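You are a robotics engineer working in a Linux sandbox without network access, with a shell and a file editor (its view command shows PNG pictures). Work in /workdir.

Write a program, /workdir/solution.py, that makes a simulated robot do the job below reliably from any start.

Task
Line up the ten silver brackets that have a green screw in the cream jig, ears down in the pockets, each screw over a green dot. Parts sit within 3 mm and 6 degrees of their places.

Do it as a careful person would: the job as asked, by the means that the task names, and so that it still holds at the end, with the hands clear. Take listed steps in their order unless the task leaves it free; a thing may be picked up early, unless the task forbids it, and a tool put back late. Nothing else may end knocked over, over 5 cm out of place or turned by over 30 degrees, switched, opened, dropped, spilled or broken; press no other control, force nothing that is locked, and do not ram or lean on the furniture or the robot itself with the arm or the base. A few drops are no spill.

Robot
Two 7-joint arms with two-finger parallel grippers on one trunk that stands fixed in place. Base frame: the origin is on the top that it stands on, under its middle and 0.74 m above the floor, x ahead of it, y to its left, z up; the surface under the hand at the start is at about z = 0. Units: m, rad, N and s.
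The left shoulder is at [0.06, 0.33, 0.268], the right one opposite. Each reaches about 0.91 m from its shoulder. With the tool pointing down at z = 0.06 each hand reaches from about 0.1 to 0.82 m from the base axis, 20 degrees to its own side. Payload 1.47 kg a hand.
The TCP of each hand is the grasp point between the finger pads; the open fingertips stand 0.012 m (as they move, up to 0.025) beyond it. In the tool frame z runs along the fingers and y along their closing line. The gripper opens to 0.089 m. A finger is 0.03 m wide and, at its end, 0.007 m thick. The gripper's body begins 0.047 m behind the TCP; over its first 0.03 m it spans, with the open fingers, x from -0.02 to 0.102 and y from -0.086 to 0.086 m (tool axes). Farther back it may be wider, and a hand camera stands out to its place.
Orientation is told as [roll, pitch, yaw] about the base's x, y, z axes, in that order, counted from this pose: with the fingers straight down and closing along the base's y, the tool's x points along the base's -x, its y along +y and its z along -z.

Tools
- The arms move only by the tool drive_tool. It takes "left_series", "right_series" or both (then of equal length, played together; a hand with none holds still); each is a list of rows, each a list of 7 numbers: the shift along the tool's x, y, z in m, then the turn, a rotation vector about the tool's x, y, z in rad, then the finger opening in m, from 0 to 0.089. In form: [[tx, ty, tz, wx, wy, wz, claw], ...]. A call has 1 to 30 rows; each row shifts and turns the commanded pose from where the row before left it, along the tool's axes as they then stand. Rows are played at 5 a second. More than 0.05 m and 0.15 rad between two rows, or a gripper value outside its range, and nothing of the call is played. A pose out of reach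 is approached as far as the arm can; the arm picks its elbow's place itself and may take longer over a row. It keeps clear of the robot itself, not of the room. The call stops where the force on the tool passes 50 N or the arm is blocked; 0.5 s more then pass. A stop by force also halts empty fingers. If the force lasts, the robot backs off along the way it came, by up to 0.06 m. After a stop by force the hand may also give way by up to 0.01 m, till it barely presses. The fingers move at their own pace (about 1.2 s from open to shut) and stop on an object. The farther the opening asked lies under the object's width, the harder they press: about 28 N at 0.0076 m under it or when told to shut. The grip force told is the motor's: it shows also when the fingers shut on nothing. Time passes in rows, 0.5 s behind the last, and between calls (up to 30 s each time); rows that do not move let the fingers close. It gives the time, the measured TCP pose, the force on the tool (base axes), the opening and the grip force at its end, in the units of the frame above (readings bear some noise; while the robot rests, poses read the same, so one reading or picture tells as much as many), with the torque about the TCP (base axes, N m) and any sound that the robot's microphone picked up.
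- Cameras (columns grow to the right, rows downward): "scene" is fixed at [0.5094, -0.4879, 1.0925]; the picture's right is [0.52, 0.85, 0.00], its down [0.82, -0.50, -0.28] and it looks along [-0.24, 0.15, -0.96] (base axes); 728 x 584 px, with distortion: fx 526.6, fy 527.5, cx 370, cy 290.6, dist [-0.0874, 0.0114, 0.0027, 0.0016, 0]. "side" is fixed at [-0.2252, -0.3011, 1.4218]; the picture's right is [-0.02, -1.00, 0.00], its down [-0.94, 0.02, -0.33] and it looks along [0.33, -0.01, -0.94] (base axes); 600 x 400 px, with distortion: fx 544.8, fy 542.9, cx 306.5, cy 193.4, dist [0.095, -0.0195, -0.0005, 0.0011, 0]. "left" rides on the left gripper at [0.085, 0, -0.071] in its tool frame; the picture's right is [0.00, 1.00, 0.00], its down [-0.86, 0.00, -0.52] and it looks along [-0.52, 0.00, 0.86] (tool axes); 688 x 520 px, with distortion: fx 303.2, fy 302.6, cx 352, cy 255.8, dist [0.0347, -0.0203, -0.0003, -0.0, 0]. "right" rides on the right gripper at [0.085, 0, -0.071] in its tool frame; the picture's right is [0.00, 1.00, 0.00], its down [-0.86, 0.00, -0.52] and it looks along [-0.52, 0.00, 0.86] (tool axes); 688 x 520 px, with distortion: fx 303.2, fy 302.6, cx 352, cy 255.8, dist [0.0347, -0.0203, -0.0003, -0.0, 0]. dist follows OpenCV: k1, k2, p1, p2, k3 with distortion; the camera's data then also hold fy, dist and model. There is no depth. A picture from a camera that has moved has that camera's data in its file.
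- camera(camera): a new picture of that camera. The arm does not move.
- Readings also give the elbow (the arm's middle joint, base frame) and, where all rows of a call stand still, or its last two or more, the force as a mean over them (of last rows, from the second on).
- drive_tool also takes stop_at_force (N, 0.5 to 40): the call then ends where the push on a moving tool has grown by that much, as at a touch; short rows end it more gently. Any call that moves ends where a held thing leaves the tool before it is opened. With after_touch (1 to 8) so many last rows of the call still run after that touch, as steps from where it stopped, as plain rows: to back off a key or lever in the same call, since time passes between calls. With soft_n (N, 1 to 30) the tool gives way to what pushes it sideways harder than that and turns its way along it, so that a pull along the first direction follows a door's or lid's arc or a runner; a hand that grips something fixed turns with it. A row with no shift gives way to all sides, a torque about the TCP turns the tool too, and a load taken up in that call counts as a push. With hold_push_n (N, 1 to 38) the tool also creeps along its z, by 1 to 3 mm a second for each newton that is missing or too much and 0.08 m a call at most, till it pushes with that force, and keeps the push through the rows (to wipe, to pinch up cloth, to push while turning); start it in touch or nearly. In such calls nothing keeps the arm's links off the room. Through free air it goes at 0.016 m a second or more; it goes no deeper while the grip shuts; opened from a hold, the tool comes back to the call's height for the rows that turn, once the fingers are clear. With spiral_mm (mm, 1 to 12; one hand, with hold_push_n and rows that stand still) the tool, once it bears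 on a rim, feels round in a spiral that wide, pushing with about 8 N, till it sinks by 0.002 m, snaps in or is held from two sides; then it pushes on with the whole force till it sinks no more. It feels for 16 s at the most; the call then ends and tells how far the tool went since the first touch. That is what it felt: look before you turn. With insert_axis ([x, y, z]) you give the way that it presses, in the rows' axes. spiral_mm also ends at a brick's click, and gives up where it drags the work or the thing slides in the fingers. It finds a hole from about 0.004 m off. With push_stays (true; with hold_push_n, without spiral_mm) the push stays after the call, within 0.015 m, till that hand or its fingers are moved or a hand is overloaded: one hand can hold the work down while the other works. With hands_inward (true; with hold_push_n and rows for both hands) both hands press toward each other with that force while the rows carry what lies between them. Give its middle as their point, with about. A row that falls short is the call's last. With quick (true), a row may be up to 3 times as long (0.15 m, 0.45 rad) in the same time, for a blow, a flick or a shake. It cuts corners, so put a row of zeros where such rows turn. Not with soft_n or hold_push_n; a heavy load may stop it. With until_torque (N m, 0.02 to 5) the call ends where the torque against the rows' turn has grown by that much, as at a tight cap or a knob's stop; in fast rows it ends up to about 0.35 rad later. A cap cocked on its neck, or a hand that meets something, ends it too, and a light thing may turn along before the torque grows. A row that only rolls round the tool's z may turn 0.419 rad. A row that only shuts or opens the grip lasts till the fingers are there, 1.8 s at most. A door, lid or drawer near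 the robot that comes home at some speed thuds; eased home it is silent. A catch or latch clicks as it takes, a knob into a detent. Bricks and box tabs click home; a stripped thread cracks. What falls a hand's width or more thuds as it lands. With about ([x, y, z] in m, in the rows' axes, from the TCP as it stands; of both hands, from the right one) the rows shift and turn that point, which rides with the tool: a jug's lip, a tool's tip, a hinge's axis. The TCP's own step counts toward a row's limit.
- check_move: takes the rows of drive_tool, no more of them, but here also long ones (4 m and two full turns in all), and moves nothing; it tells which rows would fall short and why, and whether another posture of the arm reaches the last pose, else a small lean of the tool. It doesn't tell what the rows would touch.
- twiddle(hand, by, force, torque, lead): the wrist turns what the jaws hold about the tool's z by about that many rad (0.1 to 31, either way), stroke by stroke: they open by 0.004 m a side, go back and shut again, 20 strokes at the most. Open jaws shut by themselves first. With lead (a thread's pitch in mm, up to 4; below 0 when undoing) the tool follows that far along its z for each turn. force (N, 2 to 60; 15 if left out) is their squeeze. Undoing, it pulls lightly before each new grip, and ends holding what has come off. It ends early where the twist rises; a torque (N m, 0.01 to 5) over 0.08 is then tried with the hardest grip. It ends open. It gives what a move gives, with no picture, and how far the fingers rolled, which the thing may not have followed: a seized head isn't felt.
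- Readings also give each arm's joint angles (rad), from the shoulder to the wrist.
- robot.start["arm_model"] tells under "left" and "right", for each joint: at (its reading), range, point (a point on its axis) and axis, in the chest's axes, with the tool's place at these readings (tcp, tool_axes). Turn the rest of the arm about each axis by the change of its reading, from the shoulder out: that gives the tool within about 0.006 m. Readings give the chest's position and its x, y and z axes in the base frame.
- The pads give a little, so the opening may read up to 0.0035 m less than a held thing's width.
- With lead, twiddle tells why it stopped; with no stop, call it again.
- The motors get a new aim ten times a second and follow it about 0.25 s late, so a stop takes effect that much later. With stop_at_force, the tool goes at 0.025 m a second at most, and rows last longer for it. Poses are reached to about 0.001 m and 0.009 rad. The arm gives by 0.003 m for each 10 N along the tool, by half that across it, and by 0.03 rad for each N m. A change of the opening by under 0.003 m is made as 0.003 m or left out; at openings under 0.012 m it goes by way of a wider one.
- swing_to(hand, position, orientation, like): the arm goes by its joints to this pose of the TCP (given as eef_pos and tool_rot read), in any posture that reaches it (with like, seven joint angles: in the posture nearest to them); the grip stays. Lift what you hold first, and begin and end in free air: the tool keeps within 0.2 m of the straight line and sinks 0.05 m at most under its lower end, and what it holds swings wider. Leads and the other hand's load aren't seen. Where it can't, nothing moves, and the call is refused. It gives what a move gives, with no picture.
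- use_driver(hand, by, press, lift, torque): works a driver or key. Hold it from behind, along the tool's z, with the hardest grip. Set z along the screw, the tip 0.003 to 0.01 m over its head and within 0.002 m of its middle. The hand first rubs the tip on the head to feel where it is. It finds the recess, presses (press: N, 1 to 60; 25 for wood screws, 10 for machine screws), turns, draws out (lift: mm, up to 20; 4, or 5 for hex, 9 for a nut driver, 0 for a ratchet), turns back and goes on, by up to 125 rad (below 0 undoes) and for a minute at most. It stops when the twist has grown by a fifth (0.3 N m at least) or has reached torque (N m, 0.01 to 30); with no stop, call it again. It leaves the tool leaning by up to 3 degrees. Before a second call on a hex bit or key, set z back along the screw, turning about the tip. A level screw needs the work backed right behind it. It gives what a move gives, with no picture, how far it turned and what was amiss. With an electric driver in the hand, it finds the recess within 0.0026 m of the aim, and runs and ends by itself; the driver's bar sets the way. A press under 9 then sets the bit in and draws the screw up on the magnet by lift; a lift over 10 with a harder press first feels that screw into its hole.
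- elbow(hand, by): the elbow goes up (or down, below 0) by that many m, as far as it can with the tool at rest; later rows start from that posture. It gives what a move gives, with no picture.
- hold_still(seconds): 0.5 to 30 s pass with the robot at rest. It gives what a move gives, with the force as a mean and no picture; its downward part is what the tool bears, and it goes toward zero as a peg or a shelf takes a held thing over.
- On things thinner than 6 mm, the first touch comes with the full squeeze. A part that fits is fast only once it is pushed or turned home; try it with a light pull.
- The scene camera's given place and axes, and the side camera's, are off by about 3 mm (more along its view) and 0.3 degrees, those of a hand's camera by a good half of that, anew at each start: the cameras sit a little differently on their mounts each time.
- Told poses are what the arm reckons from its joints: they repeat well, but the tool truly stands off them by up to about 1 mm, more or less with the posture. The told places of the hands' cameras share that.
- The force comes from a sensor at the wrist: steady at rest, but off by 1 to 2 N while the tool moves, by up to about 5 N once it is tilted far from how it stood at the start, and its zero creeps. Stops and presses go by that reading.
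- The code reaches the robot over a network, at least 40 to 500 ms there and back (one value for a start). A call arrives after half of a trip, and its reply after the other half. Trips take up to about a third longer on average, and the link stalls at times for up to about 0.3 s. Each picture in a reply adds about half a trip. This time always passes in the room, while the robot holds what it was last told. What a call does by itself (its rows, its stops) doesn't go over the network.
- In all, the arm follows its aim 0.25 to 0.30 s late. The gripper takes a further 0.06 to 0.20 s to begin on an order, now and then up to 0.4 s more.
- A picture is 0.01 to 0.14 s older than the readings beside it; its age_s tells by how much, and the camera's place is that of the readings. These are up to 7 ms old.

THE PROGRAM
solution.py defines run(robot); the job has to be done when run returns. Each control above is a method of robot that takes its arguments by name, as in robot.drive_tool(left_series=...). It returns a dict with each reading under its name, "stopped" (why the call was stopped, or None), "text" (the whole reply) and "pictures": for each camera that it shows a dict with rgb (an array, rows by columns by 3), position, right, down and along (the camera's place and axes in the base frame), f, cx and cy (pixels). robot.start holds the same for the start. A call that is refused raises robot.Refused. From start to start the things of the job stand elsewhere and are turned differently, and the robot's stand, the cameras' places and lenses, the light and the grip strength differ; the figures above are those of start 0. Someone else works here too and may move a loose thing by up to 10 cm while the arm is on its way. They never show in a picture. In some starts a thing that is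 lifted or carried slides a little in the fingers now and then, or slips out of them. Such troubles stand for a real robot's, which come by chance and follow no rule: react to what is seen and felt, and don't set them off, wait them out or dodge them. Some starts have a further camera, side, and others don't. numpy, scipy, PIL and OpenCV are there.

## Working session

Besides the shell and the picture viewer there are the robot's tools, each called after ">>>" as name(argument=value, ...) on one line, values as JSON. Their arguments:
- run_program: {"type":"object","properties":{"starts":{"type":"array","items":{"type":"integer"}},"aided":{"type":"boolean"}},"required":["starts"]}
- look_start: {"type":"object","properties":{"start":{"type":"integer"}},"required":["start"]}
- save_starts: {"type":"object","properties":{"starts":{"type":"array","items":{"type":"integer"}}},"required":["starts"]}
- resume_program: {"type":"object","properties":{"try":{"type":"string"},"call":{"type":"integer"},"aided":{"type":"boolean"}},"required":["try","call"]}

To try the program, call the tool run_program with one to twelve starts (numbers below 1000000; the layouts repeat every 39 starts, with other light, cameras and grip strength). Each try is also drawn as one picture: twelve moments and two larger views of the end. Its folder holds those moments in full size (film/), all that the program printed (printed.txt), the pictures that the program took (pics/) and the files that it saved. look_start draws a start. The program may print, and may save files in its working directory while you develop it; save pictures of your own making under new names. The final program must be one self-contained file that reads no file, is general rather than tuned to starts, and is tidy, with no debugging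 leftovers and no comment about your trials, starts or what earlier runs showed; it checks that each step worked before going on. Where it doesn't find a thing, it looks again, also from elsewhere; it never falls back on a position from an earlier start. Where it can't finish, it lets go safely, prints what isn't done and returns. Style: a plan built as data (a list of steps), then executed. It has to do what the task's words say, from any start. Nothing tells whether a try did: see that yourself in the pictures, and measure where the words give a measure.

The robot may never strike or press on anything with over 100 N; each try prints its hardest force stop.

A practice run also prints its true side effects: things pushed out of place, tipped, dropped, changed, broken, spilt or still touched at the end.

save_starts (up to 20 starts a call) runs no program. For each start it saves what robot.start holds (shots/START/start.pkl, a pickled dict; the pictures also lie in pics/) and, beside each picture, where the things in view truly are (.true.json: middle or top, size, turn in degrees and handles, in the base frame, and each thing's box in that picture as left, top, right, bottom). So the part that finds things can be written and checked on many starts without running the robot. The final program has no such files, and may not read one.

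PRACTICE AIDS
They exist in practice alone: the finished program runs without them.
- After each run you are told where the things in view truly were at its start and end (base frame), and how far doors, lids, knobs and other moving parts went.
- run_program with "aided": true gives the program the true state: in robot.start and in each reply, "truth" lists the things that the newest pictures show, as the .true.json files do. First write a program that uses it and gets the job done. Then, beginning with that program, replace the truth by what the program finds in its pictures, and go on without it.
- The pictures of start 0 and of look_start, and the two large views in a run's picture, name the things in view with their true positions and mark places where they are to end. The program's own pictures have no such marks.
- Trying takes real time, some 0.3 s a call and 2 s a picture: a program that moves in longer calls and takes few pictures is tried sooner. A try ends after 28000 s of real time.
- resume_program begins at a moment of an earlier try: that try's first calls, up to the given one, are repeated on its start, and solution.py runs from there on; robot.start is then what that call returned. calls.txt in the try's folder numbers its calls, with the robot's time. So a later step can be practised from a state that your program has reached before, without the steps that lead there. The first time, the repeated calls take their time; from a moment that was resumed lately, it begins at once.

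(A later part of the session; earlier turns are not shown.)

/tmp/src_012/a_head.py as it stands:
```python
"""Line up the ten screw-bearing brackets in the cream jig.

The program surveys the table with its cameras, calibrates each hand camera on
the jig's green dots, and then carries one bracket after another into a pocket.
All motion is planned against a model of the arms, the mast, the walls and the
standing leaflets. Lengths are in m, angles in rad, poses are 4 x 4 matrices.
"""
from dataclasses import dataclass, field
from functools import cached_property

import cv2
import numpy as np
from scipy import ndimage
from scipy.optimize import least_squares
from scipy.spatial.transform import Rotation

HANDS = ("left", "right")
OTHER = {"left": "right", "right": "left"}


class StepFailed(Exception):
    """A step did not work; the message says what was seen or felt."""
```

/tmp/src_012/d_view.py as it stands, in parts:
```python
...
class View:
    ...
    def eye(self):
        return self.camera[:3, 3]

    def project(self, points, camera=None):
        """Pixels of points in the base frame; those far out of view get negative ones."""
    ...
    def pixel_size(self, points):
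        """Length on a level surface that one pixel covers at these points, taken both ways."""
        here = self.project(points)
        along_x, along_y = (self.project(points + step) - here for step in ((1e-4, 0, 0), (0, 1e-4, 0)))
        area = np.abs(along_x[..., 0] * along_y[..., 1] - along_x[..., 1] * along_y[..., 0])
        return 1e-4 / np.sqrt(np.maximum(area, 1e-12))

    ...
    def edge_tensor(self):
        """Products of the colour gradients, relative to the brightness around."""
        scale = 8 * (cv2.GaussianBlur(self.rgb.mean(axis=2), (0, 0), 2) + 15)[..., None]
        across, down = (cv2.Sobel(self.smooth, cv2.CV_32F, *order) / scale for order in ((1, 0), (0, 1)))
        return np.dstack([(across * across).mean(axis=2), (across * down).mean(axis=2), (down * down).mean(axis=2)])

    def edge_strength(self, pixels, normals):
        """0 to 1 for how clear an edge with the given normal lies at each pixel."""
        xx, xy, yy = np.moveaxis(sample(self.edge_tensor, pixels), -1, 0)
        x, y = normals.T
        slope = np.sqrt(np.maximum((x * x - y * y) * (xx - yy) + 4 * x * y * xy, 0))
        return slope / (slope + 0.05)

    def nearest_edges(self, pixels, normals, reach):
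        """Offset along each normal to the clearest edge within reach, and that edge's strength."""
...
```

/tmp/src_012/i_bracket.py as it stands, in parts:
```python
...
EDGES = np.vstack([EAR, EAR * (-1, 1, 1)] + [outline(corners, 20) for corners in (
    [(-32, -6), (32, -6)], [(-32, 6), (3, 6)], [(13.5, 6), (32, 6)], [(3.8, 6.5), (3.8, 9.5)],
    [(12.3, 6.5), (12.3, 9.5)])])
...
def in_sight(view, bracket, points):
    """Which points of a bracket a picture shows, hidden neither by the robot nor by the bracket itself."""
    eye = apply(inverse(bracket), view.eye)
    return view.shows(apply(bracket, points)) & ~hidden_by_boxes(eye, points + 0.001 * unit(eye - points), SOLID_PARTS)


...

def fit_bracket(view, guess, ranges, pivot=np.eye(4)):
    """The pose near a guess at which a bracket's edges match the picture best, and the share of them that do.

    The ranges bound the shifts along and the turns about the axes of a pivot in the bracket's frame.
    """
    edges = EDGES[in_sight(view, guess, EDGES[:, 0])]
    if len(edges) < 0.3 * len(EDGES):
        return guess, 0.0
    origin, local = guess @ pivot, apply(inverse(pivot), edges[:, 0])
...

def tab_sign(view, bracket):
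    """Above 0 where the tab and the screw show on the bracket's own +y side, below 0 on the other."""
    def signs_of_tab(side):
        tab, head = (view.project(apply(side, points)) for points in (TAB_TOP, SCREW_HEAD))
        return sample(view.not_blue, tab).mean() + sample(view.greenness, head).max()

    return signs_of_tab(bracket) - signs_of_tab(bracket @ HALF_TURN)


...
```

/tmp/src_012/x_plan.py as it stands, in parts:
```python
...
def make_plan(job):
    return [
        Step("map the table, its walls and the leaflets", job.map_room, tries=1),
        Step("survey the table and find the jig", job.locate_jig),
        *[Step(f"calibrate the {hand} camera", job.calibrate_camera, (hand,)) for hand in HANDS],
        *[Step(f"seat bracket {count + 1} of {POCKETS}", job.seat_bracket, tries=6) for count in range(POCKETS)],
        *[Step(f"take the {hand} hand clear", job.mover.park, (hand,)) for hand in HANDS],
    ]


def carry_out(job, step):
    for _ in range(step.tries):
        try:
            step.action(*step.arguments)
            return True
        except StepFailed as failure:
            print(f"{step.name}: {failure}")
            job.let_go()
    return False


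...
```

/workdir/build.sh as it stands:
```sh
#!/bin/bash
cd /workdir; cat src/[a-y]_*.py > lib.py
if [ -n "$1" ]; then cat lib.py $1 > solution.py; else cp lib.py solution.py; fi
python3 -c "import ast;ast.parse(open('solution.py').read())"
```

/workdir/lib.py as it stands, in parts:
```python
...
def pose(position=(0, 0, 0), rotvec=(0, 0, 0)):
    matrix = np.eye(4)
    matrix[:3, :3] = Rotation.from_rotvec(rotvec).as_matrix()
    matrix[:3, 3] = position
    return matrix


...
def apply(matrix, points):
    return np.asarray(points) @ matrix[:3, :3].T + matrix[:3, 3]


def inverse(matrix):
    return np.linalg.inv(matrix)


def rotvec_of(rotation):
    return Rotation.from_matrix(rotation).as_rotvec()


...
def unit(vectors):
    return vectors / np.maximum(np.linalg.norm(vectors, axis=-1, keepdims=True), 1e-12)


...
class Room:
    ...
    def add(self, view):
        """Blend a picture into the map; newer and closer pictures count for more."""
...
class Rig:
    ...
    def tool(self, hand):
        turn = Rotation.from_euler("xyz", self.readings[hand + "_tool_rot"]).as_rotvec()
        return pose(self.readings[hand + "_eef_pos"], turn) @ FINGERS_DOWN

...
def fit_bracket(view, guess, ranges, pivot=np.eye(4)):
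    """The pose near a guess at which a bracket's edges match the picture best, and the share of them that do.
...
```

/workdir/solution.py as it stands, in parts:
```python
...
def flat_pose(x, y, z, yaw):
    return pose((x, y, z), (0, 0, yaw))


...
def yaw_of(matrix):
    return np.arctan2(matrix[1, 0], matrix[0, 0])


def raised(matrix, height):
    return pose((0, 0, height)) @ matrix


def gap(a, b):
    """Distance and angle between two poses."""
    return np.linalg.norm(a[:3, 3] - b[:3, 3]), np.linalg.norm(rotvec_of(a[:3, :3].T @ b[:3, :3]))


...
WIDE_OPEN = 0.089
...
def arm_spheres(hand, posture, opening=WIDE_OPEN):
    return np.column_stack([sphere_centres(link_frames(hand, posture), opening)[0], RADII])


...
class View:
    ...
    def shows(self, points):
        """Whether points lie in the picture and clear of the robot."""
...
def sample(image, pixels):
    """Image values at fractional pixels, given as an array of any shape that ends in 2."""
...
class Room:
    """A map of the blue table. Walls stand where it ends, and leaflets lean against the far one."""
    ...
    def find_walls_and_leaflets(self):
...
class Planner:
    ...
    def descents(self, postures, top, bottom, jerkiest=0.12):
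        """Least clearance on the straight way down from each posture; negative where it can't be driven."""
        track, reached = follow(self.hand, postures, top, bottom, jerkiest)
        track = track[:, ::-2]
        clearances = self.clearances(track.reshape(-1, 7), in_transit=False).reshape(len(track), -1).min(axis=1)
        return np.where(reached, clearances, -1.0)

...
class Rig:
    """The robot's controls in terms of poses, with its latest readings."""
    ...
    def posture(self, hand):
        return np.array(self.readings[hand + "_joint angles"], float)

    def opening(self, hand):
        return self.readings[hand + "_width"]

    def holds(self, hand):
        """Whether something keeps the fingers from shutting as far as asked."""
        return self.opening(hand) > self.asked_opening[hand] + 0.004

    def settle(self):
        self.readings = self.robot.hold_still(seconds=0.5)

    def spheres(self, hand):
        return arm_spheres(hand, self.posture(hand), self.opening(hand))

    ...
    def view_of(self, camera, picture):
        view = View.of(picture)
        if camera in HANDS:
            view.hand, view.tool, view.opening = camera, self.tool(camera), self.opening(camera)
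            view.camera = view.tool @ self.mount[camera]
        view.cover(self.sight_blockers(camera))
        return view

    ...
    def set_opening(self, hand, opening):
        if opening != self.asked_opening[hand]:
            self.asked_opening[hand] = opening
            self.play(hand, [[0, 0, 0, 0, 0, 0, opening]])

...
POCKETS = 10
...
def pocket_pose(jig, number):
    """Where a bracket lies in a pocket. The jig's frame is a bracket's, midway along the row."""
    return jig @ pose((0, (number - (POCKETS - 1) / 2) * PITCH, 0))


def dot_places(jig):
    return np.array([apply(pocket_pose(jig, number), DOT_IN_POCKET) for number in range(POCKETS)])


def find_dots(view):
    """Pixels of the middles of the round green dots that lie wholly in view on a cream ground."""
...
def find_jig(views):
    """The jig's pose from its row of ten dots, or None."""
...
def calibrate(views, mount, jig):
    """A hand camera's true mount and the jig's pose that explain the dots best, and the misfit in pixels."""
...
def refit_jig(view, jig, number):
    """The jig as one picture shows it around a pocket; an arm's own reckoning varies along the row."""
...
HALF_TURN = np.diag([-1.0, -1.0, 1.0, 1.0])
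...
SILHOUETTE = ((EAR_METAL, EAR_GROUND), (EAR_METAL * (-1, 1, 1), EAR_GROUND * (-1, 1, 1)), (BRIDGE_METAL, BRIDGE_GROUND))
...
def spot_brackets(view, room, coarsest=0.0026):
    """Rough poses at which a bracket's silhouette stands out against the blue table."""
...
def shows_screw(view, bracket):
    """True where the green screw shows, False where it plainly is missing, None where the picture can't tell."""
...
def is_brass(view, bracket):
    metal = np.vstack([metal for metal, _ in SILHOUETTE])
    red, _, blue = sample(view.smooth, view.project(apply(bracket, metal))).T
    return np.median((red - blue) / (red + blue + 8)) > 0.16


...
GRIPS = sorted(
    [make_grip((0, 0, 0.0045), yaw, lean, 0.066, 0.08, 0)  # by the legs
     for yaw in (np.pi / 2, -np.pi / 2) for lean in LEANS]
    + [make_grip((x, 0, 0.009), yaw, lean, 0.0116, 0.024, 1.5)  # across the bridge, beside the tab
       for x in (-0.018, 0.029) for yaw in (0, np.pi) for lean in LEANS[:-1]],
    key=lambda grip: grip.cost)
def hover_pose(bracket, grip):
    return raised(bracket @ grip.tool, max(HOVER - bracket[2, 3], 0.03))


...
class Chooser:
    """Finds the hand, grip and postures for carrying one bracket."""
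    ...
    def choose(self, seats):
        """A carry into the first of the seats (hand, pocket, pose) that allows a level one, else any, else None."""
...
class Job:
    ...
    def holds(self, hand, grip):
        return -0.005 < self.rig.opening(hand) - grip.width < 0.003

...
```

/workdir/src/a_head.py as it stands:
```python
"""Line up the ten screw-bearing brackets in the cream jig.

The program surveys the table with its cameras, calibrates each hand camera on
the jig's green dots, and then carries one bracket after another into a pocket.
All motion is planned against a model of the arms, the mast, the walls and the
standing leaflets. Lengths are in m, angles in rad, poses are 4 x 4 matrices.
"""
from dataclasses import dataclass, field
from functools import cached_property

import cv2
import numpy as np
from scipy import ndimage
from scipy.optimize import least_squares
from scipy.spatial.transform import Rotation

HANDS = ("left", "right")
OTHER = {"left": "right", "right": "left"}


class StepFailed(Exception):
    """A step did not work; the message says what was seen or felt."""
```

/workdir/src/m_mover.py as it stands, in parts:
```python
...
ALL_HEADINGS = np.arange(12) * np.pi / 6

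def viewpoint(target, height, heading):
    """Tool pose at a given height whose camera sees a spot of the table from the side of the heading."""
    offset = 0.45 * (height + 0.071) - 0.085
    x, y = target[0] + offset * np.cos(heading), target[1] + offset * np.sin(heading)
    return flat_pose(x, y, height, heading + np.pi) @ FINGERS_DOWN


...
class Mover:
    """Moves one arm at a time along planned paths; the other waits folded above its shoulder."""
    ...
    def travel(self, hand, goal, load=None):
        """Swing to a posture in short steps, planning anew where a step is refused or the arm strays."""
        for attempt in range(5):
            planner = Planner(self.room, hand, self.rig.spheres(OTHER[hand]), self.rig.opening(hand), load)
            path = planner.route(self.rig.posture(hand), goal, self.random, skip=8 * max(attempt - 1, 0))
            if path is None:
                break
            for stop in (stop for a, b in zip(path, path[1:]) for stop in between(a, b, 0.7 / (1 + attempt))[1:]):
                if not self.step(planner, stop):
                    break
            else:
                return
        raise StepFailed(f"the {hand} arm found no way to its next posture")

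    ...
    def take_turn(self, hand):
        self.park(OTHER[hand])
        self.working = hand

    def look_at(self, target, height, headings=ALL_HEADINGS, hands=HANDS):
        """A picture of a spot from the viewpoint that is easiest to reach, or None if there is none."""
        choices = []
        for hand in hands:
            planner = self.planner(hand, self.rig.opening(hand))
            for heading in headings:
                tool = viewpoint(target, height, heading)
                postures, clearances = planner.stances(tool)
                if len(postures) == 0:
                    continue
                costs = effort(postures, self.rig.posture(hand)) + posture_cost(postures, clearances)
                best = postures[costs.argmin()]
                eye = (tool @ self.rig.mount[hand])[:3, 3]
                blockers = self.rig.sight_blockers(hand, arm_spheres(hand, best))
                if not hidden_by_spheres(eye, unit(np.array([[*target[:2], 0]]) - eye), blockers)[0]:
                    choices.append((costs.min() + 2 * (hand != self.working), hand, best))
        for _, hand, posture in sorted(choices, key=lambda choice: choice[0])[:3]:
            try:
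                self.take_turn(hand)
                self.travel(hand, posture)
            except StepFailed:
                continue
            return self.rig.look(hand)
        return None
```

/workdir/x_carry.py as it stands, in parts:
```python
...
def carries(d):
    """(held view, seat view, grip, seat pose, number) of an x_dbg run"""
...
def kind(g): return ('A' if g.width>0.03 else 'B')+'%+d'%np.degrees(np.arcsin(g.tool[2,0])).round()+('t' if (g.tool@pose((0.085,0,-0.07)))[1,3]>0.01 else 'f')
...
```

View /workdir/t.png

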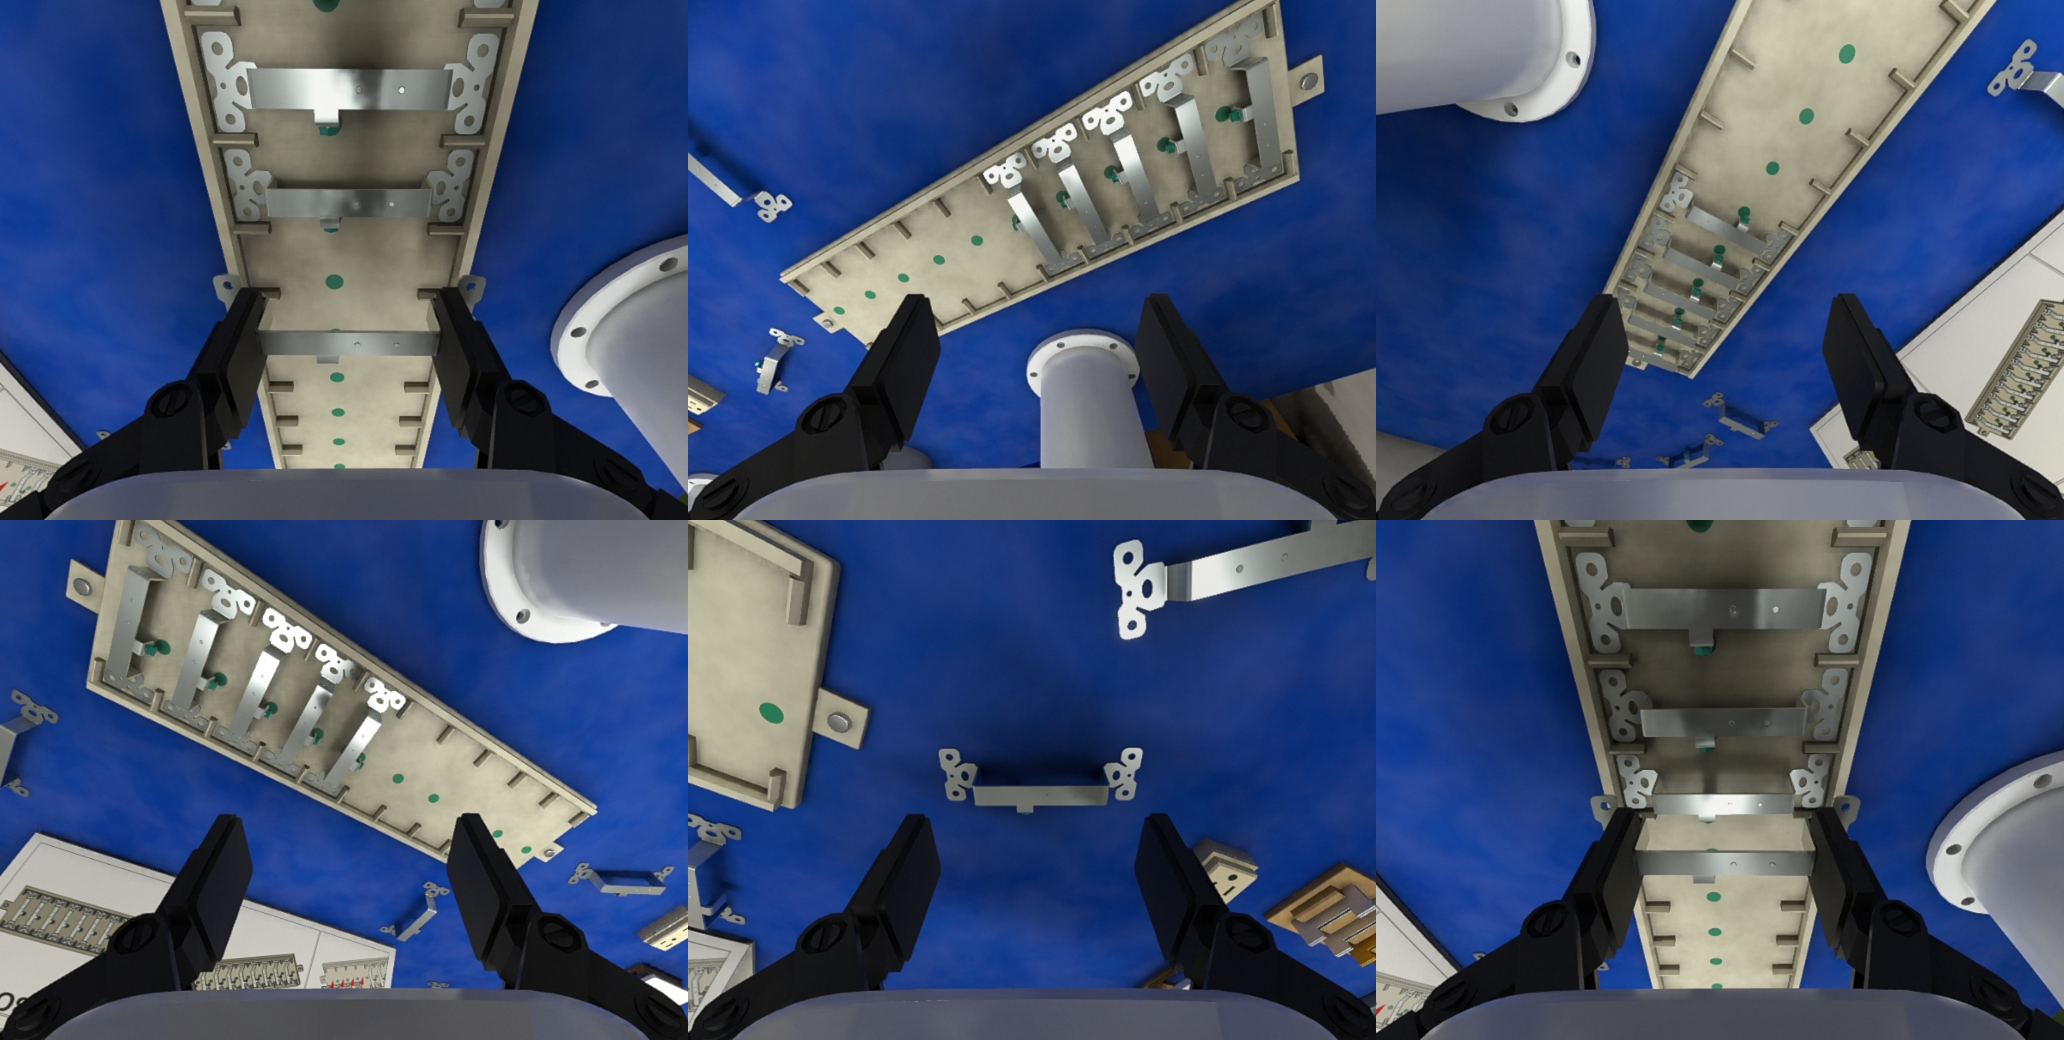

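```bash
cd /workdir && cat > x_ch.py <<'E'
from x_carry import *
import lib,collections,sys
def tensor(self,gain):
    scale = 8 * (cv2.GaussianBlur(self.rgb.mean(axis=2), (0, 0), 2) + 15)[..., None]
    layers=np.dstack([self.smooth, gain*cv2.GaussianBlur(self.rgb[...,0]-self.rgb[...,2],(0,0),SG)])
    a, d = (cv2.Sobel(layers, cv2.CV_32F, *order) / scale for order in ((1, 0), (0, 1)))
    return np.dstack([(a*a).sum(2),(a*d).sum(2),(d*d).sum(2)])/3
C=[(s,*c) for s in (1,2,3,4,5,8) for c in carries(f'012_start{s}')]
R=(0.003,0.003,0.002,0,0,0.02)
for gain,SG in ((0,.6),(2,.6),(4,.6),(4,1.),(7,1.)):
    out=collections.defaultdict(list); filled=collections.defaultdict(set)
    for s,v,v2,grip,seat,n,i in C:
        v2.__dict__['edge_tensor']=tensor(v2,gain); filled[s].add(n)
        f,sup=fit_bracket(v2,seat,R); out[kind(grip)[0]].append((sup,*np.abs((inverse(seat)@f)[:3,3]*1000)))
        for k in (-2,-1,1,2):
            if 0<=n+k<10 and n+k not in filled[s]:
                f,sup=fit_bracket(v2,seat@pose((0,0.04*k,0)),R)
                if sup: out['empty'].append((sup,0,0,0))
    print(gain,SG)
    for k in sorted(out):
        r=np.array(out[k]); print('  ',k,len(r),'support',np.percentile(r[:,0],[0,10,50,90,100]),'off max',r[:,1:].max(0))
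E
python3 x_ch.py
```

```text
0 0.6
   A 57 support [0.49 0.59 0.83 0.93 0.96] off max [0.99 1.22 2.33]
   B 3 support [0.65 0.65 0.66 0.67 0.67] off max [2.6  0.44 1.58]
   empty 102 support [0.15 0.18 0.22 0.27 0.49] off max [0. 0. 0.]
2 0.6
   A 57 support [0.55 0.69 0.87 0.95 0.98] off max [0.89 1.22 1.62]
   B 3 support [0.69 0.7  0.73 0.76 0.77] off max [2.5  0.48 1.24]
   empty 102 support [0.15 0.18 0.22 0.27 0.49] off max [0. 0. 0.]
4 0.6
   A 57 support [0.6  0.72 0.9  0.97 0.98] off max [0.95 1.23 1.  ]
   B 3 support [0.72 0.72 0.73 0.8  0.82] off max [2.4  0.51 1.12]
   empty 102 support [0.15 0.19 0.23 0.3  0.5 ] off max [0. 0. 0.]
4 1.0
   A 57 support [0.59 0.73 0.87 0.96 0.98] off max [0.96 1.21 1.11]
   B 3 support [0.71 0.71 0.73 0.8  0.82] off max [2.52 0.51 1.31]
   empty 102 support [0.15 0.18 0.22 0.27 0.5 ] off max [0. 0. 0.]
7 1.0
   A 57 support [0.65 0.73 0.89 0.98 0.99] off max [0.99 1.22 0.8 ]
   B 3 support [0.73 0.73 0.76 0.8  0.8 ] off max [2.27 0.52 1.02]
   empty 102 support [0.15 0.18 0.23 0.3  0.49] off max [0. 0. 0.]
```

```bash
cd /workdir && python3 - <<'E'
def sub(f,a,b):
    s=open(f).read(); assert s.count(a)==1,(f,a); open(f,'w').write(s.replace(a,b))
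sub('src/d_view.py','''        """Products of the colour gradients, relative to the brightness around."""
        scale = 8 * (cv2.GaussianBlur(self.rgb.mean(axis=2), (0, 0), 2) + 15)[..., None]
        across, down = (cv2.Sobel(self.smooth, cv2.CV_32F, *order) / scale for order in ((1, 0), (0, 1)))
        return np.dstack([(across * across).mean(axis=2), (across * down).mean(axis=2), (down * down).mean(axis=2)])
''','''        """Products of the colour gradients, relative to the brightness around. Warmth tells metal from the jig."""
        warmth = cv2.GaussianBlur(self.rgb[..., 0] - self.rgb[..., 2], (0, 0), 0.8)
        layers = np.dstack([self.smooth, 5 * warmth])
        scale = 14 * (cv2.GaussianBlur(self.rgb.mean(axis=2), (0, 0), 2) + 15)[..., None]
        across, down = (cv2.Sobel(layers, cv2.CV_32F, *order) / scale for order in ((1, 0), (0, 1)))
        return np.dstack([(across * across).sum(axis=2), (across * down).sum(axis=2), (down * down).sum(axis=2)])
''')
s=open('src/i_bracket.py').read()
a=s.index("def fit_bracket("); b=s.index("def tab_sign(")
s=s[:a]+'''def edge_normals(view, points, directions):
    """Unit normals, in the picture, of edges that run through the points in the given directions."""
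    return unit(view.project(points + 1e-4 * directions) - view.project(points))[..., ::-1] * (1, -1)


def fit_bracket(views, guess, ranges, pivot=np.eye(4)):
    """The pose near a guess at which a bracket's edges match the pictures best, and the share of them that do.

    The ranges bound the shifts along and the turns about the axes of a pivot in the bracket's frame.
    """
    sights = [(view, EDGES[in_sight(view, guess, EDGES[:, 0])]) for view in views]
    sights = [(view, apply(inverse(pivot), edges[:, 0]),
               edge_normals(view, apply(guess, edges[:, 0]), edges[:, 1] @ guess[:3, :3].T))
              for view, edges in sights if len(edges) >= 0.3 * len(EDGES)]
    if not sights:
        return guess, 0.0
    origin = guess @ pivot
    levers = [np.linalg.norm(np.delete(sights[0][1], axis, 1), axis=1).max() for axis in range(3)]
    strides = 2.5 * max(view.pixel_size(guess[:3, 3]) for view, _, _ in sights) / np.array([1, 1, 1, *levers])
    ranges = np.array(ranges, float)
    free = np.eye(6)[ranges > 0] * strides

    def pixels_at(view, points, changes):
        turns = Rotation.from_rotvec(changes[:, 3:]).as_matrix()
        return view.project(apply(origin, points @ np.swapaxes(turns, 1, 2) + changes[:, None, :3]))

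    def misfits(change, reach):
        """For all edge points: offset to the nearest edge, its strength, and how each free motion moves them."""
        columns = []
        for view, points, normals in sights:
            here, *moved = pixels_at(view, points, change + np.vstack([np.zeros(6), 0.1 * free]))
            slopes = 10 * ((np.array(moved) - here) * normals).sum(axis=2).T
            columns.append((*view.nearest_edges(here, normals, reach), slopes))
        return map(np.concatenate, zip(*columns))

    def refine(change):
        for reach in (3, 2, 1.5, 1.5):
            offsets, strengths, slopes = misfits(change, reach)
            weights = strengths / (1 + (2 * offsets / reach) ** 2)
            normal = slopes.T @ (slopes * weights[:, None]) + np.eye(len(free))
            change = change + np.linalg.solve(normal, slopes.T @ (weights * offsets)) @ free
        offsets, strengths, _ = misfits(change, 2.5)
        return np.mean(np.minimum(2 * strengths, 1) / (1 + offsets ** 4)), change

    counts = np.ceil(ranges / strides).astype(int)
    if np.prod(2.0 * counts + 1) <= 15000:
        changes = np.stack(np.meshgrid(*[np.arange(-n, n + 1) for n in counts]), axis=-1).reshape(-1, 6) * strides
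    else:
        changes = np.random.default_rng(0).uniform(-1, 1, (15000, 6)) * ranges
    scores = np.concatenate([sum(view.edge_strength(pixels_at(view, points, batch), normals).sum(axis=1)
                                 for view, points, normals in sights)
                             for batch in np.array_split(changes, 1 + len(changes) // 1000)])
    support, change = max(map(refine, changes[np.argsort(-scores)[:1 + len(changes) // 600]]), key=lambda fit: fit[0])
    return origin @ pose(change[:3], change[3:]) @ inverse(pivot), support


'''+s[b:]
open('src/i_bracket.py','w').write(s)
E
./build.sh; cat > x_tab.py <<'E'
from x_carry import *
import collections
out=collections.defaultdict(list)
for s in (1,2,3,4,5,6,8):
    for v,v2,grip,seat,n,i in carries(f'012_start{s}'):
        pads = grip.tool @ pose((0, 0, 0.012)); g=v.tool @ inverse(grip.tool)
        h0,s0=fit_bracket([v],g,(0.008,0.0005,0.01,0,0,0),pads); h1,s1=fit_bracket([v],g,(0.008,0.0005,0.01,0,0.3,0),pads)
        sl=lambda h:inverse(pads)@grip.tool@inverse(v.tool)@h@pads
        f,s2=fit_bracket([v2],seat,(0.003,0.003,0.002,0,0,0.02))
        out[kind(grip)].append((s,i,s0,*sl(h0)[[0,2],3]*1000,s1-s0,*sl(h1)[[0,2],3]*1000,np.degrees(rotvec_of(sl(h1)[:3,:3]))[1],tab_sign(v,h0),tab_sign(v2,f)))
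for k in sorted(out):
    r=np.array(out[k]); print(k,len(r)); 
    for nm,fn in (('min',np.min),('med',np.median),('max',np.max)): print('  ',nm,fn(r[:,2:],0))
E
python3 x_tab.py
```

```text
A+0f 35
   min [ 0.49 -1.46 -0.07  0.01 -1.63 -0.29 -5.64 -0.03 -0.02]
   med [ 0.71 -0.23  1.26  0.09  0.03  0.82 -2.15  0.01  0.01]
   max [0.77 0.94 6.26 0.41 1.11 6.32 2.78 1.02 0.06]
A+0t 15
   min [ 0.59 -1.91 -0.15  0.04 -1.16 -0.87 -6.46  0.87  0.87]
   med [ 0.65 -0.39  0.94  0.11  0.34  0.41 -4.02  0.94  0.93]
   max [0.74 0.11 1.88 0.23 0.64 1.74 2.18 1.94 0.95]
A+15f 2
   min [ 0.63 -0.61  1.61  0.21 -2.01  2.47  3.64  0.04  0.4 ]
   med [ 0.63 -0.58  2.92  0.21 -1.67  4.    4.59  0.04  0.42]
   max [ 0.63 -0.55  4.22  0.21 -1.32  5.54  5.54  0.05  0.43]
A+15t 2
   min [ 0.68 -0.97  1.6   0.1  -1.5   2.22  3.26  0.88  0.88]
   med [ 0.7  -0.52  1.79  0.13 -1.16  2.48  3.33  0.93  0.93]
   max [ 0.72 -0.07  1.99  0.16 -0.81  2.74  3.39  0.99  0.98]
A+30t 1
   min [ 0.84 -0.35  2.61  0.   -0.54  2.81  0.56  0.92  0.93]
   med [ 0.84 -0.35  2.61  0.   -0.54  2.81  0.56  0.92  0.93]
   max [ 0.84 -0.35  2.61  0.   -0.54  2.81  0.56  0.92  0.93]
A-15f 1
   min [ 0.55  0.05  0.1   0.06  0.53 -0.24 -3.28  0.14  0.02]
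   med [ 0.55  0.05  0.1   0.06  0.53 -0.24 -3.28  0.14  0.02]
   max [ 0.55  0.05  0.1   0.06  0.53 -0.24 -3.28  0.14  0.02]
A-15t 6
   min [ 0.49 -0.85  0.35  0.08 -0.32 -0.05 -5.86  0.56 -0.01]
   med [ 0.56 -0.03  1.19  0.16  0.38  0.72 -3.48  0.93  0.92]
   max [0.66 0.69 1.67 0.31 0.99 1.89 1.6  1.89 0.96]
B+0f 4
   min [ 0.63 -1.17  1.6   0.   -1.33  0.48 -6.   -0.09  0.42]
   med [ 0.82 -0.8   2.01  0.02 -0.85  2.17 -0.22 -0.08  0.71]
   max [ 0.84 -0.15  2.5   0.04  0.72  2.87  3.85  0.12  0.82]
B-15f 2
   min [ 0.74 -0.41  0.35  0.03 -0.47  1.42 -2.41 -0.02  0.91]
   med [ 0.8  -0.11  1.18  0.03 -0.26  1.67  0.89  0.01  0.92]
   max [ 0.86  0.18  2.01  0.04 -0.06  1.92  4.18  0.04  0.93]
```

```bash
cd /workdir && python3 - <<'E'
def sub(f,a,b):
    s=open(f).read(); assert s.count(a)==1,(f,a); open(f,'w').write(s.replace(a,b))
f='src/m_mover.py'
sub(f,'''def viewpoint(target, height, heading):
    """Tool pose at a given height whose camera sees a spot of the table from the side of the heading."""
    offset = 0.45 * (height + 0.071) - 0.085
''','''def viewpoint(target, height, heading, slant):
    """Tool pose at a given height whose camera sees a spot of the table at a slant, from the side of the heading."""
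    offset = slant * (height + 0.071) - 0.085
''')
sub(f,"def look_at(self, target, height, headings=ALL_HEADINGS, hands=HANDS):","def look_at(self, target, height, headings=ALL_HEADINGS, hands=HANDS, slant=0.45):")
sub(f,"tool = viewpoint(target, height, heading)","tool = viewpoint(target, height, heading, slant)")
sub(f,"planner = self.planner(hand, self.rig.opening(hand))\n            for heading","planner = self.planner(hand)\n            for heading")
sub(f,'''                self.travel(hand, posture)
            except StepFailed:
                continue
''','''                self.travel(hand, posture)
            except NoWay:
                continue
            self.rig.set_opening(hand, WIDE_OPEN)
''')
sub(f,'raise StepFailed(f"the {hand} arm found no way','raise NoWay(f"the {hand} arm found no way')
sub('src/a_head.py','''seen or felt."""

''','''seen or felt."""


class NoWay(StepFailed):
    """An arm found no clear path."""

''')
E
cat > src/p_job.py <<'E'
# ------------------------------------------------------------------ the job

SURVEY_HEIGHT, WIDE_HEIGHT, CLOSE_HEIGHT = 0.34, 0.16, 0.07
STEEP = 0.15  # slant of a look from nearly straight above
TOUCH_FORCE = 6
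GOOD_SUPPORT = 0.55


@dataclass(eq=False)
class Loose:
    """A bracket that is not yet in a pocket."""
    pose: np.ndarray
    grain: float  # pixel size of the picture that its pose comes from
    has_screw: bool = None
    was_checked: bool = False
    failures: int = 0
    failed_grips: list = field(default_factory=list)
    views: list = field(default_factory=list)  # for one that lies tilted or raised: the pictures that show how

    def lies_at(self, other):
        return np.linalg.norm(self.pose[:2, 3] - other[:2, 3]) < 0.012 and abs(self.pose[:3, 0] @ other[:3, 0]) > 0.98

    def update(self, view, found):
        """Take in a new sight of it. Which side has the tab only changes where the picture shows that plainly."""
        if self.pose[:3, 0] @ found[:3, 0] < 0:
            found = found @ HALF_TURN
        sign = tab_sign(view, found)
        if sign < -0.4:
            found, self.pose, self.has_screw = found @ HALF_TURN, self.pose @ HALF_TURN, None
        grain = view.pixel_size(found[:3, 3])
        if grain < 1.3 * self.grain:
            self.pose, self.grain = found, grain
        screw = shows_screw(view, found) if abs(sign) > 0.4 else None
        if screw is not None and (grain < 0.001 or self.has_screw is None):
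            self.has_screw = screw


def is_gone(view, bracket):
    """Whether a picture plainly shows bare table where a part of this bracket should be."""
    parts = [apply(bracket, metal) for metal, _ in SILHOUETTE]
    return view.pixel_size(bracket[:3, 3]) < 0.0018 and any(
        view.shows(part).all() and sample(view.not_blue, view.project(part)).mean() < 0.2 for part in parts)


def is_seated(view, seat):
    """Whether a picture shows a bracket down in a pocket, and not the wrong way round."""
    found, support = fit_bracket([view], seat, (0.003, 0.003, 0.002, 0, 0, 0.03))
    shift, turn = gap(seat, found)
    print("DBG seat", round(support, 2), ((inverse(seat) @ found)[:3, 3] * 1000).round(1), round(turn, 3), round(tab_sign(view, found), 2))
    return support > GOOD_SUPPORT and shift < 0.0025 and turn < 0.04 and tab_sign(view, found) > -0.4


class Job:
    """What is known of the table, and the steps that act on it."""

    def __init__(self, robot):
        self.rig = Rig(robot)
        self.room = Room()
        self.mover = Mover(self.rig, self.room)
        self.survey_views = []
        self.jig = {}  # its pose as each arm reckons it
        self.loose = []
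        self.filled = set()
        self.lost = None  # last known pose of a bracket that has to be looked for

    # ---- seeing

    def observe(self, view):
        """Bring the map and the list of loose brackets up to date with a picture."""
        self.room.add(view)
        seen = []
        for guess in spot_brackets(view, self.room):
            found, support = fit_bracket([view], guess, (0.003, 0.003, 0.002, 0, 0, 0.06))
            if support < GOOD_SUPPORT or is_brass(view, found):
                continue
            bracket = next((known for known in self.loose if known.lies_at(found)), None)
            if bracket is None:
                bracket = Loose(found, np.inf)
                self.loose.append(bracket)
            if not bracket.views:
                bracket.update(view, found)
            seen.append(bracket)
        self.loose = [bracket for bracket in self.loose if bracket in seen or not is_gone(view, bracket.pose)]

    def look_at(self, *where, **how):
        view = self.mover.look_at(*where, **how)
        if view is not None:
            self.observe(view)
        return view

    def map_room(self):
        for camera, picture in self.rig.robot.start["pictures"].items():
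            self.room.add(self.rig.view_of(camera, picture))
        self.room.find_walls_and_leaflets()

    def survey(self):
        """Sweep the hand cameras over the table; a repeated sweep looks from other places."""
        shift = self.mover.random.uniform(-0.12, 0.12, 2) if self.survey_views else np.zeros(2)
        for y in np.arange(0.5 + shift[1], self.room.right + 0.1, -0.22):
            view = self.look_at((self.room.far - 0.44 + shift[0], y), SURVEY_HEIGHT, (np.pi / 2, -np.pi / 2),
                                ["left" if y > 0 else "right"])
            if view is not None:
                self.survey_views.append(view)
        self.room.find_walls_and_leaflets()

    def locate_jig(self):
        self.survey()
        jig = find_jig(self.survey_views) if self.survey_views else None
        if jig is None:
            raise StepFailed("the row of green dots was not found")
        self.jig = dict.fromkeys(HANDS, jig)

    def pockets_from(self, hand):
        """The pockets in their order from this hand's end of the jig."""
        leftward = sorted(range(POCKETS), key=lambda number: self.seat(hand, number)[1, 3])
        return leftward if hand == "right" else leftward[::-1]

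    def seat(self, hand, number):
        return pocket_pose(self.jig[hand], number)

    def calibrate_camera(self, hand):
        """Look at the dots from four sides and work out how the camera truly sits on the hand."""
        target = dot_places(self.jig[hand])[self.pockets_from(hand)[2]]
        views = [self.mover.look_at(target, height, heading + np.array([0, -0.4, 0.4]), [hand])
                 for heading, height in zip(np.arange(4) * np.pi / 2, (CLOSE_HEIGHT, 0.11) * 2)]
        views = [view for view in views if view is not None and len(find_dots(view)) >= 3]
        if len(views) < 3:
            raise StepFailed(f"the {hand} camera saw the dots from too few sides")
        mount, jig, misfit = calibrate(views, self.rig.told_mount[hand], self.jig[hand])
        if np.median(np.abs(misfit)) > 1.5:
            raise StepFailed(f"the dots do not fit the {hand} camera's pictures")
        self.rig.mount[hand], self.jig[hand] = mount, jig
        for view in views:
            view.camera = view.tool @ mount
            self.observe(view)

    def check_screw(self, bracket):
        """Look at a bracket from the side of its tab, or else from above, till it shows whether it has a screw."""
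        for height, turns, slant in ((CLOSE_HEIGHT, (0, -0.5, 0.5), 0.45), (WIDE_HEIGHT, (0, -0.5, 0.5, -1, 1), 0.45),
                                     (0.1, ALL_HEADINGS, STEEP), (WIDE_HEIGHT, ALL_HEADINGS, STEEP)):
            self.look_at(bracket.pose[:3, 3], height, yaw_of(bracket.pose) + np.pi / 2 + np.array(turns), slant=slant)
            if bracket.has_screw is not None or bracket not in self.loose:
                break
        bracket.was_checked = True

    def next_bracket(self):
        """A loose bracket with a green screw: first one that lies astray, then one for the arm that is at work."""
        def order(bracket):
            return (bracket.failures // 2, not bracket.views, self.nearer_hand(bracket) != self.mover.working,
                    np.linalg.norm(bracket.pose[:2, 3] - self.jig["right"][:2, 3]))

        has_swept = False
        while True:
            sure = [bracket for bracket in self.loose if bracket.has_screw]
            unsure = [bracket for bracket in self.loose if bracket.has_screw is None and not bracket.was_checked]
            if len(sure) < POCKETS - len(self.filled) and unsure:
                self.check_screw(min(unsure, key=order))
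            elif sure:
                return min(sure, key=order)
            elif not has_swept:
                self.survey()
                has_swept = True
            else:
                self.loose = [Loose(bracket.pose, bracket.grain) for bracket in self.loose]
                raise StepFailed("no further bracket with a green screw was found")

    @staticmethod
    def nearer_hand(bracket):
        return "left" if bracket.pose[1, 3] > 0 else "right"

    def find_lost(self):
        self.lost = None

    # ---- carrying

    def choose_transfer(self, bracket):
        others = [apply(other.pose, EDGES[:, 0]) for other in self.loose if other is not bracket]
        clutter = self.room.clutter()
        own = (np.abs(apply(inverse(bracket.pose), clutter)[:, :2]) < (0.06, 0.022)).all(axis=1)
        chooser = Chooser(self.mover, bracket.pose, np.vstack(others + [clutter[~own]]), bracket.failed_grips)
        transfer = chooser.choose([(hand, number, self.seat(hand, number))
                                   for hand in (self.nearer_hand(bracket), OTHER[self.nearer_hand(bracket)])
                                   for number in self.pockets_from(hand) if number not in self.filled])
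        if transfer is None:
            raise StepFailed("no hand can carry the bracket to a free pocket")
        return transfer

    def lower(self, hand, goal):
        """Line up over a pose and feel the way down to it; returns how far above it the hand ended."""
        planner = self.mover.planner(hand, self.rig.opening(hand))
        if planner.descents(self.rig.posture(hand), self.rig.tool(hand), goal, jerkiest=0.35)[0] < -0.3:
            raise StepFailed(f"the {hand} arm has no room to go down")
        self.rig.drive(hand, raised(goal, self.rig.tool(hand)[2, 3] - goal[2, 3]))
        self.rig.drive(hand, goal, stride=0.004, stop_at_force=TOUCH_FORCE)
        return self.rig.tool(hand)[2, 3] - goal[2, 3]

    def pick(self, bracket, transfer):
        """Go over a bracket, see how it truly lies, grip it and lift it."""
        hand, grip = transfer.hand, transfer.grip
        self.mover.take_turn(hand)
        self.rig.set_opening(hand, grip.opening)
        self.mover.travel(hand, transfer.over_source)
        planned = bracket.pose
        view = self.rig.look(hand)
        self.observe(view)
        tilt = 0.05 if bracket.views else 0
        found, support = fit_bracket([view] + bracket.views, bracket.pose, (0.004, 0.004, 0.003, tilt, tilt, 0.04))
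        shift, turn = gap(planned, found)
        print("DBG hover", round(support, 2), found[:3, 3].round(4), round(np.degrees(yaw_of(found)), 1), round(shift, 4), round(turn, 2), bracket.has_screw)
        if bracket not in self.loose or support < GOOD_SUPPORT:
            self.lose(bracket, planned)
            raise StepFailed("the bracket is not where it was seen")
        bracket.pose = found
        if not bracket.has_screw or shift > 0.015 or turn > 0.3:
            raise StepFailed("the bracket does not lie as it was seen before")
        bracket.failed_grips.append(grip)
        short = self.lower(hand, found @ grip.tool)
        if short > 0.005:
            raise StepFailed("the fingers touched something on their way down")
        if self.rig.readings["stopped"]:
            self.rig.drive(hand, raised(self.rig.tool(hand), 0.0015))
        self.rig.set_opening(hand, grip.width - 0.009)
        print("DBG grip", round(short, 4), self.rig.opening(hand), self.rig.readings[hand + "_grasp_force"], self.rig.readings[hand + "_ft_force"])
        if not -0.005 < self.rig.opening(hand) - grip.width < 0.003:
            raise StepFailed(f"the fingers shut to {self.rig.opening(hand):.3f} m")
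        self.loose.remove(bracket)

    def lose(self, bracket, last_pose):
        self.loose = [other for other in self.loose if other is not bracket]
        self.lost = last_pose

    def measure_load(self, view, grip):
        """Pose of the held bracket in the tool's frame; it may have slid or turned between the pads."""
        pads, expected = grip.tool @ pose((0, 0, 0.012)), view.tool @ inverse(grip.tool)
        held, support = fit_bracket([view], expected, (0.008, 0.0005, 0.012, 0, 0.35, 0), pads)
        if gap(held, expected)[1] < 0.13:
            held, _ = fit_bracket([view], expected, (0.008, 0.0005, 0.012, 0, 0, 0), pads)
        slide = inverse(pads) @ grip.tool @ inverse(view.tool) @ held @ pads
        print("DBG held", round(support, 2), (slide[:3, 3] * 1000).round(1), np.degrees(rotvec_of(slide[:3, :3])).round(1))
        if support < 0.45 or tab_sign(view, held) < -0.4:
            raise StepFailed("the bracket does not hang in the fingers as it should")
        return inverse(view.tool) @ held

    def move_held(self, hand, goal):
        self.rig.drive(hand, goal)
        self.check_hold(hand)

    def check_hold(self, hand):
        if not self.rig.holds(hand):
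            raise StepFailed("the bracket left the fingers")

    def set_in_pocket(self, transfer):
        """Lower the held bracket till its ears lie on the pocket's floor; if they meet something sooner, aim anew."""
        hand, grip, number = transfer.hand, transfer.grip, transfer.pocket
        for _ in range(3):
            view = self.rig.look(hand)
            self.check_hold(hand)
            load = self.measure_load(view, grip)
            self.jig[hand] = refit_jig(view, self.jig[hand], number)
            short = self.lower(hand, self.seat(hand, number) @ inverse(load))
            print("DBG down", round(short, 4), bool(self.rig.readings["stopped"]), self.rig.readings[hand + "_ft_force"], self.rig.opening(hand))
            self.check_hold(hand)
            if short < 0.004:
                return
            self.move_held(hand, view.tool)
        raise StepFailed("the ears meet something above the pocket's floor")

    def carry(self, bracket, transfer):
        """Take the gripped bracket to its pocket and leave it there. If that fails, it goes back to where it lay."""
        hand, grip = transfer.hand, transfer.grip
        load = inverse(grip.tool)
        try:
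            self.move_held(hand, hover_pose(bracket.pose, grip))
            self.mover.travel(hand, transfer.over_pocket, load)
            self.set_in_pocket(transfer)
        except StepFailed:
            if self.rig.holds(hand):
                with suppress(StepFailed):
                    self.mover.travel(hand, transfer.over_source, load)
            self.lost = self.rig.tool(hand) @ load
            raise
        self.let_go()
        self.rig.set_opening(hand, WIDE_OPEN)
        if not is_seated(self.rig.look(hand), self.seat(hand, transfer.pocket)):
            self.lost = self.seat(hand, transfer.pocket)
            raise StepFailed("the bracket does not show in its pocket")
        self.filled.add(transfer.pocket)

    def fill(self, count):
        """Seat brackets till so many pockets are filled."""
        if self.lost is not None:
            self.find_lost()
        while len(self.filled) < count:
            bracket = self.next_bracket()
            bracket.failures += 1
            transfer = self.choose_transfer(bracket)
            print("DBG", self.rig.readings["time"], transfer.hand, transfer.pocket, transfer.grip.width, np.degrees(np.arcsin(transfer.grip.tool[2, 0])).round(), round(transfer.cost, 1), bracket.pose[:2, 3].round(3))
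            self.pick(bracket, transfer)
            self.carry(bracket, transfer)

    def set_down(self):
        """Lower whatever the working hand still holds till it rests on something, and let go."""
        hand = self.mover.working
        if hand is None:
            return
        tool = self.rig.tool(hand)
        if self.rig.holds(hand) and tool[2, 3] > 0.04:
            self.rig.drive(hand, raised(tool, 0.02 - tool[2, 3]), stride=0.004, stop_at_force=TOUCH_FORCE)
        self.let_go()

    def let_go(self):
        """Open the working hand a little and take it up, clear of the things on the table."""
        hand = self.mover.working
        if self.rig.holds(hand) or self.rig.asked_opening[hand] not in [grip.opening for grip in GRIPS]:
            self.rig.set_opening(hand, min(self.rig.opening(hand) + 0.008, WIDE_OPEN))
        tool = self.rig.tool(hand)
        if tool[2, 3] < CLOSE_HEIGHT - 0.005:
            self.rig.drive(hand, raised(tool, CLOSE_HEIGHT - tool[2, 3]))


E
python3 - <<'E'
def sub(f,a,b):
    s=open(f).read(); assert s.count(a)==1,(f,a); open(f,'w').write(s.replace(a,b))
f='/workdir/src/x_plan.py'
sub(f,"job.seat_bracket, tries=6) for count in range(POCKETS)]","job.fill, (count,), tries=6) for count in range(1, POCKETS + 1)]")
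sub(f,"{count + 1} of","{count} of")
sub(f,"job.let_go()","job.set_down()")
sub('/workdir/src/a_head.py',"from dataclasses","from contextlib import suppress\nfrom dataclasses")
E
cat > x_dbg.py <<'E'
# ---- dev instrumentation
import pickle as _pk
_run = run
SABOTAGE = None
def run(robot):
    views, swings = [], []
    look, swing = Rig.look, Rig.swing
    def my_look(self, camera):
        v = look(self, camera); d = {k: getattr(v, k) for k in ('camera','matrix','distortion','hand','tool','opening')}
        d['time'] = self.readings['time']; d['posture'] = {h: self.posture(h) for h in HANDS}; d['truth'] = self.last_truth; views.append(d); print('DBG pic', len(views) - 1, d['time'])
        _pk.dump((views, self.told_mount, self.mount), open('views.pkl', 'wb')); _pk.dump(swings, open('swings.pkl', 'wb')); return v
    class Proxy:
        def __getattr__(self, n): return getattr(robot, n)
        def camera(self, **k):
            r = robot.camera(**k); Rig.last_truth = r.get('truth'); return r
        def swing_to(self, **k):
            try: return robot.swing_to(**k)
            except robot.Refused as e: print('DBG refused', str(e)[:160]); raise
    def my_swing(self, h, q):
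        q0 = self.posture(h); ok = swing(self, h, q); e = np.abs(self.spheres(h) - arm_spheres(h, q, self.opening(h))).max()
        swings.append((h, q0, q, self.posture(h), ok, self.opening(h), self.readings['time']))
        if not ok or e > 0.04 or self.readings['stopped']: print('DBG swing', h, ok, q0.round(2), q.round(2), self.posture(h).round(2), round(e, 3), self.readings['stopped'], self.opening(h), self.tool(h)[:3, 3])
        return ok
    drive = Rig.drive
    def off(a, b):
        d = inverse(a) @ b; return (d[:3, 3] * 1000).round(1), np.degrees(rotvec_of(d[:3, :3])).round(1)
    def my_drive(self, h, goal, *a, **k):
        r = drive(self, h, goal, *a, **k)
        if r: print('DBG drv stop', *off(goal, self.tool(h)), r[:110], self.readings[h + '_ft_force'], self.opening(h))
        return r
    Rig.look, Rig.swing, Rig.drive = my_look, my_swing, my_drive
    fl = Job.find_lost
    def my_fl(self):
        print('DBG lost', self.lost[:3, 3].round(3), round(np.degrees(yaw_of(self.lost))), self.rig.readings['time']); fl(self)
    Job.find_lost = my_fl
    if SABOTAGE: SABOTAGE()
    _run(Proxy())
    print(' ' * 1600)
E
cat > x_drop.py <<'E'
def SABOTAGE():
    """drop experiment: after 4 seated, open the fingers somewhere over the jig, then take three pictures"""
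    rng = np.random.default_rng(int(abs(hash(str(id(Job))))) % 9999)
    orig = Job.set_in_pocket
    def sip(self, t):
        if len(self.filled) < 3: return orig(self, t)
        h = t.hand; n = len(drops); drops.append(1)
        target = self.seat(h, t.pocket) @ flat_pose(rng.uniform(-0.06, 0.06), rng.uniform(-0.06, 0.06), 0, rng.normal() * 0.4)
        self.rig.drive(h, hover_pose(target, t.grip))
        self.rig.set_opening(h, t.grip.opening); self.rig.settle()
        print('DBG dropped', target[:3, 3].round(4), round(np.degrees(yaw_of(target)), 1), t.pocket, sorted(self.filled))
        for k, (hh, sl) in enumerate(((0.13, 0.45), (0.13, 0.15), (0.13, 0.45))):
            self.look_at(target[:3, 3], hh, k * 2.1 + np.array([0, -0.5, 0.5]), [h], slant=sl)
        fl = sorted(range(10), key=lambda k: abs(k - t.pocket))
        self.filled |= {t.pocket, *[k for k in fl if k not in self.filled and k != t.pocket][:1]}
        if len(self.filled) >= 10: raise SystemExit
        raise StepFailed('sabotage')
    drops = []
    Job.set_in_pocket = sip
E
cat x_dbg.py x_drop.py > /tmp/x.py; ./build.sh /tmp/x.py; sed -i 's/if len(self.filled) >= 10: raise SystemExit/pass/' solution.py; python3 -c "import solution"
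```

```text
(no output)
```

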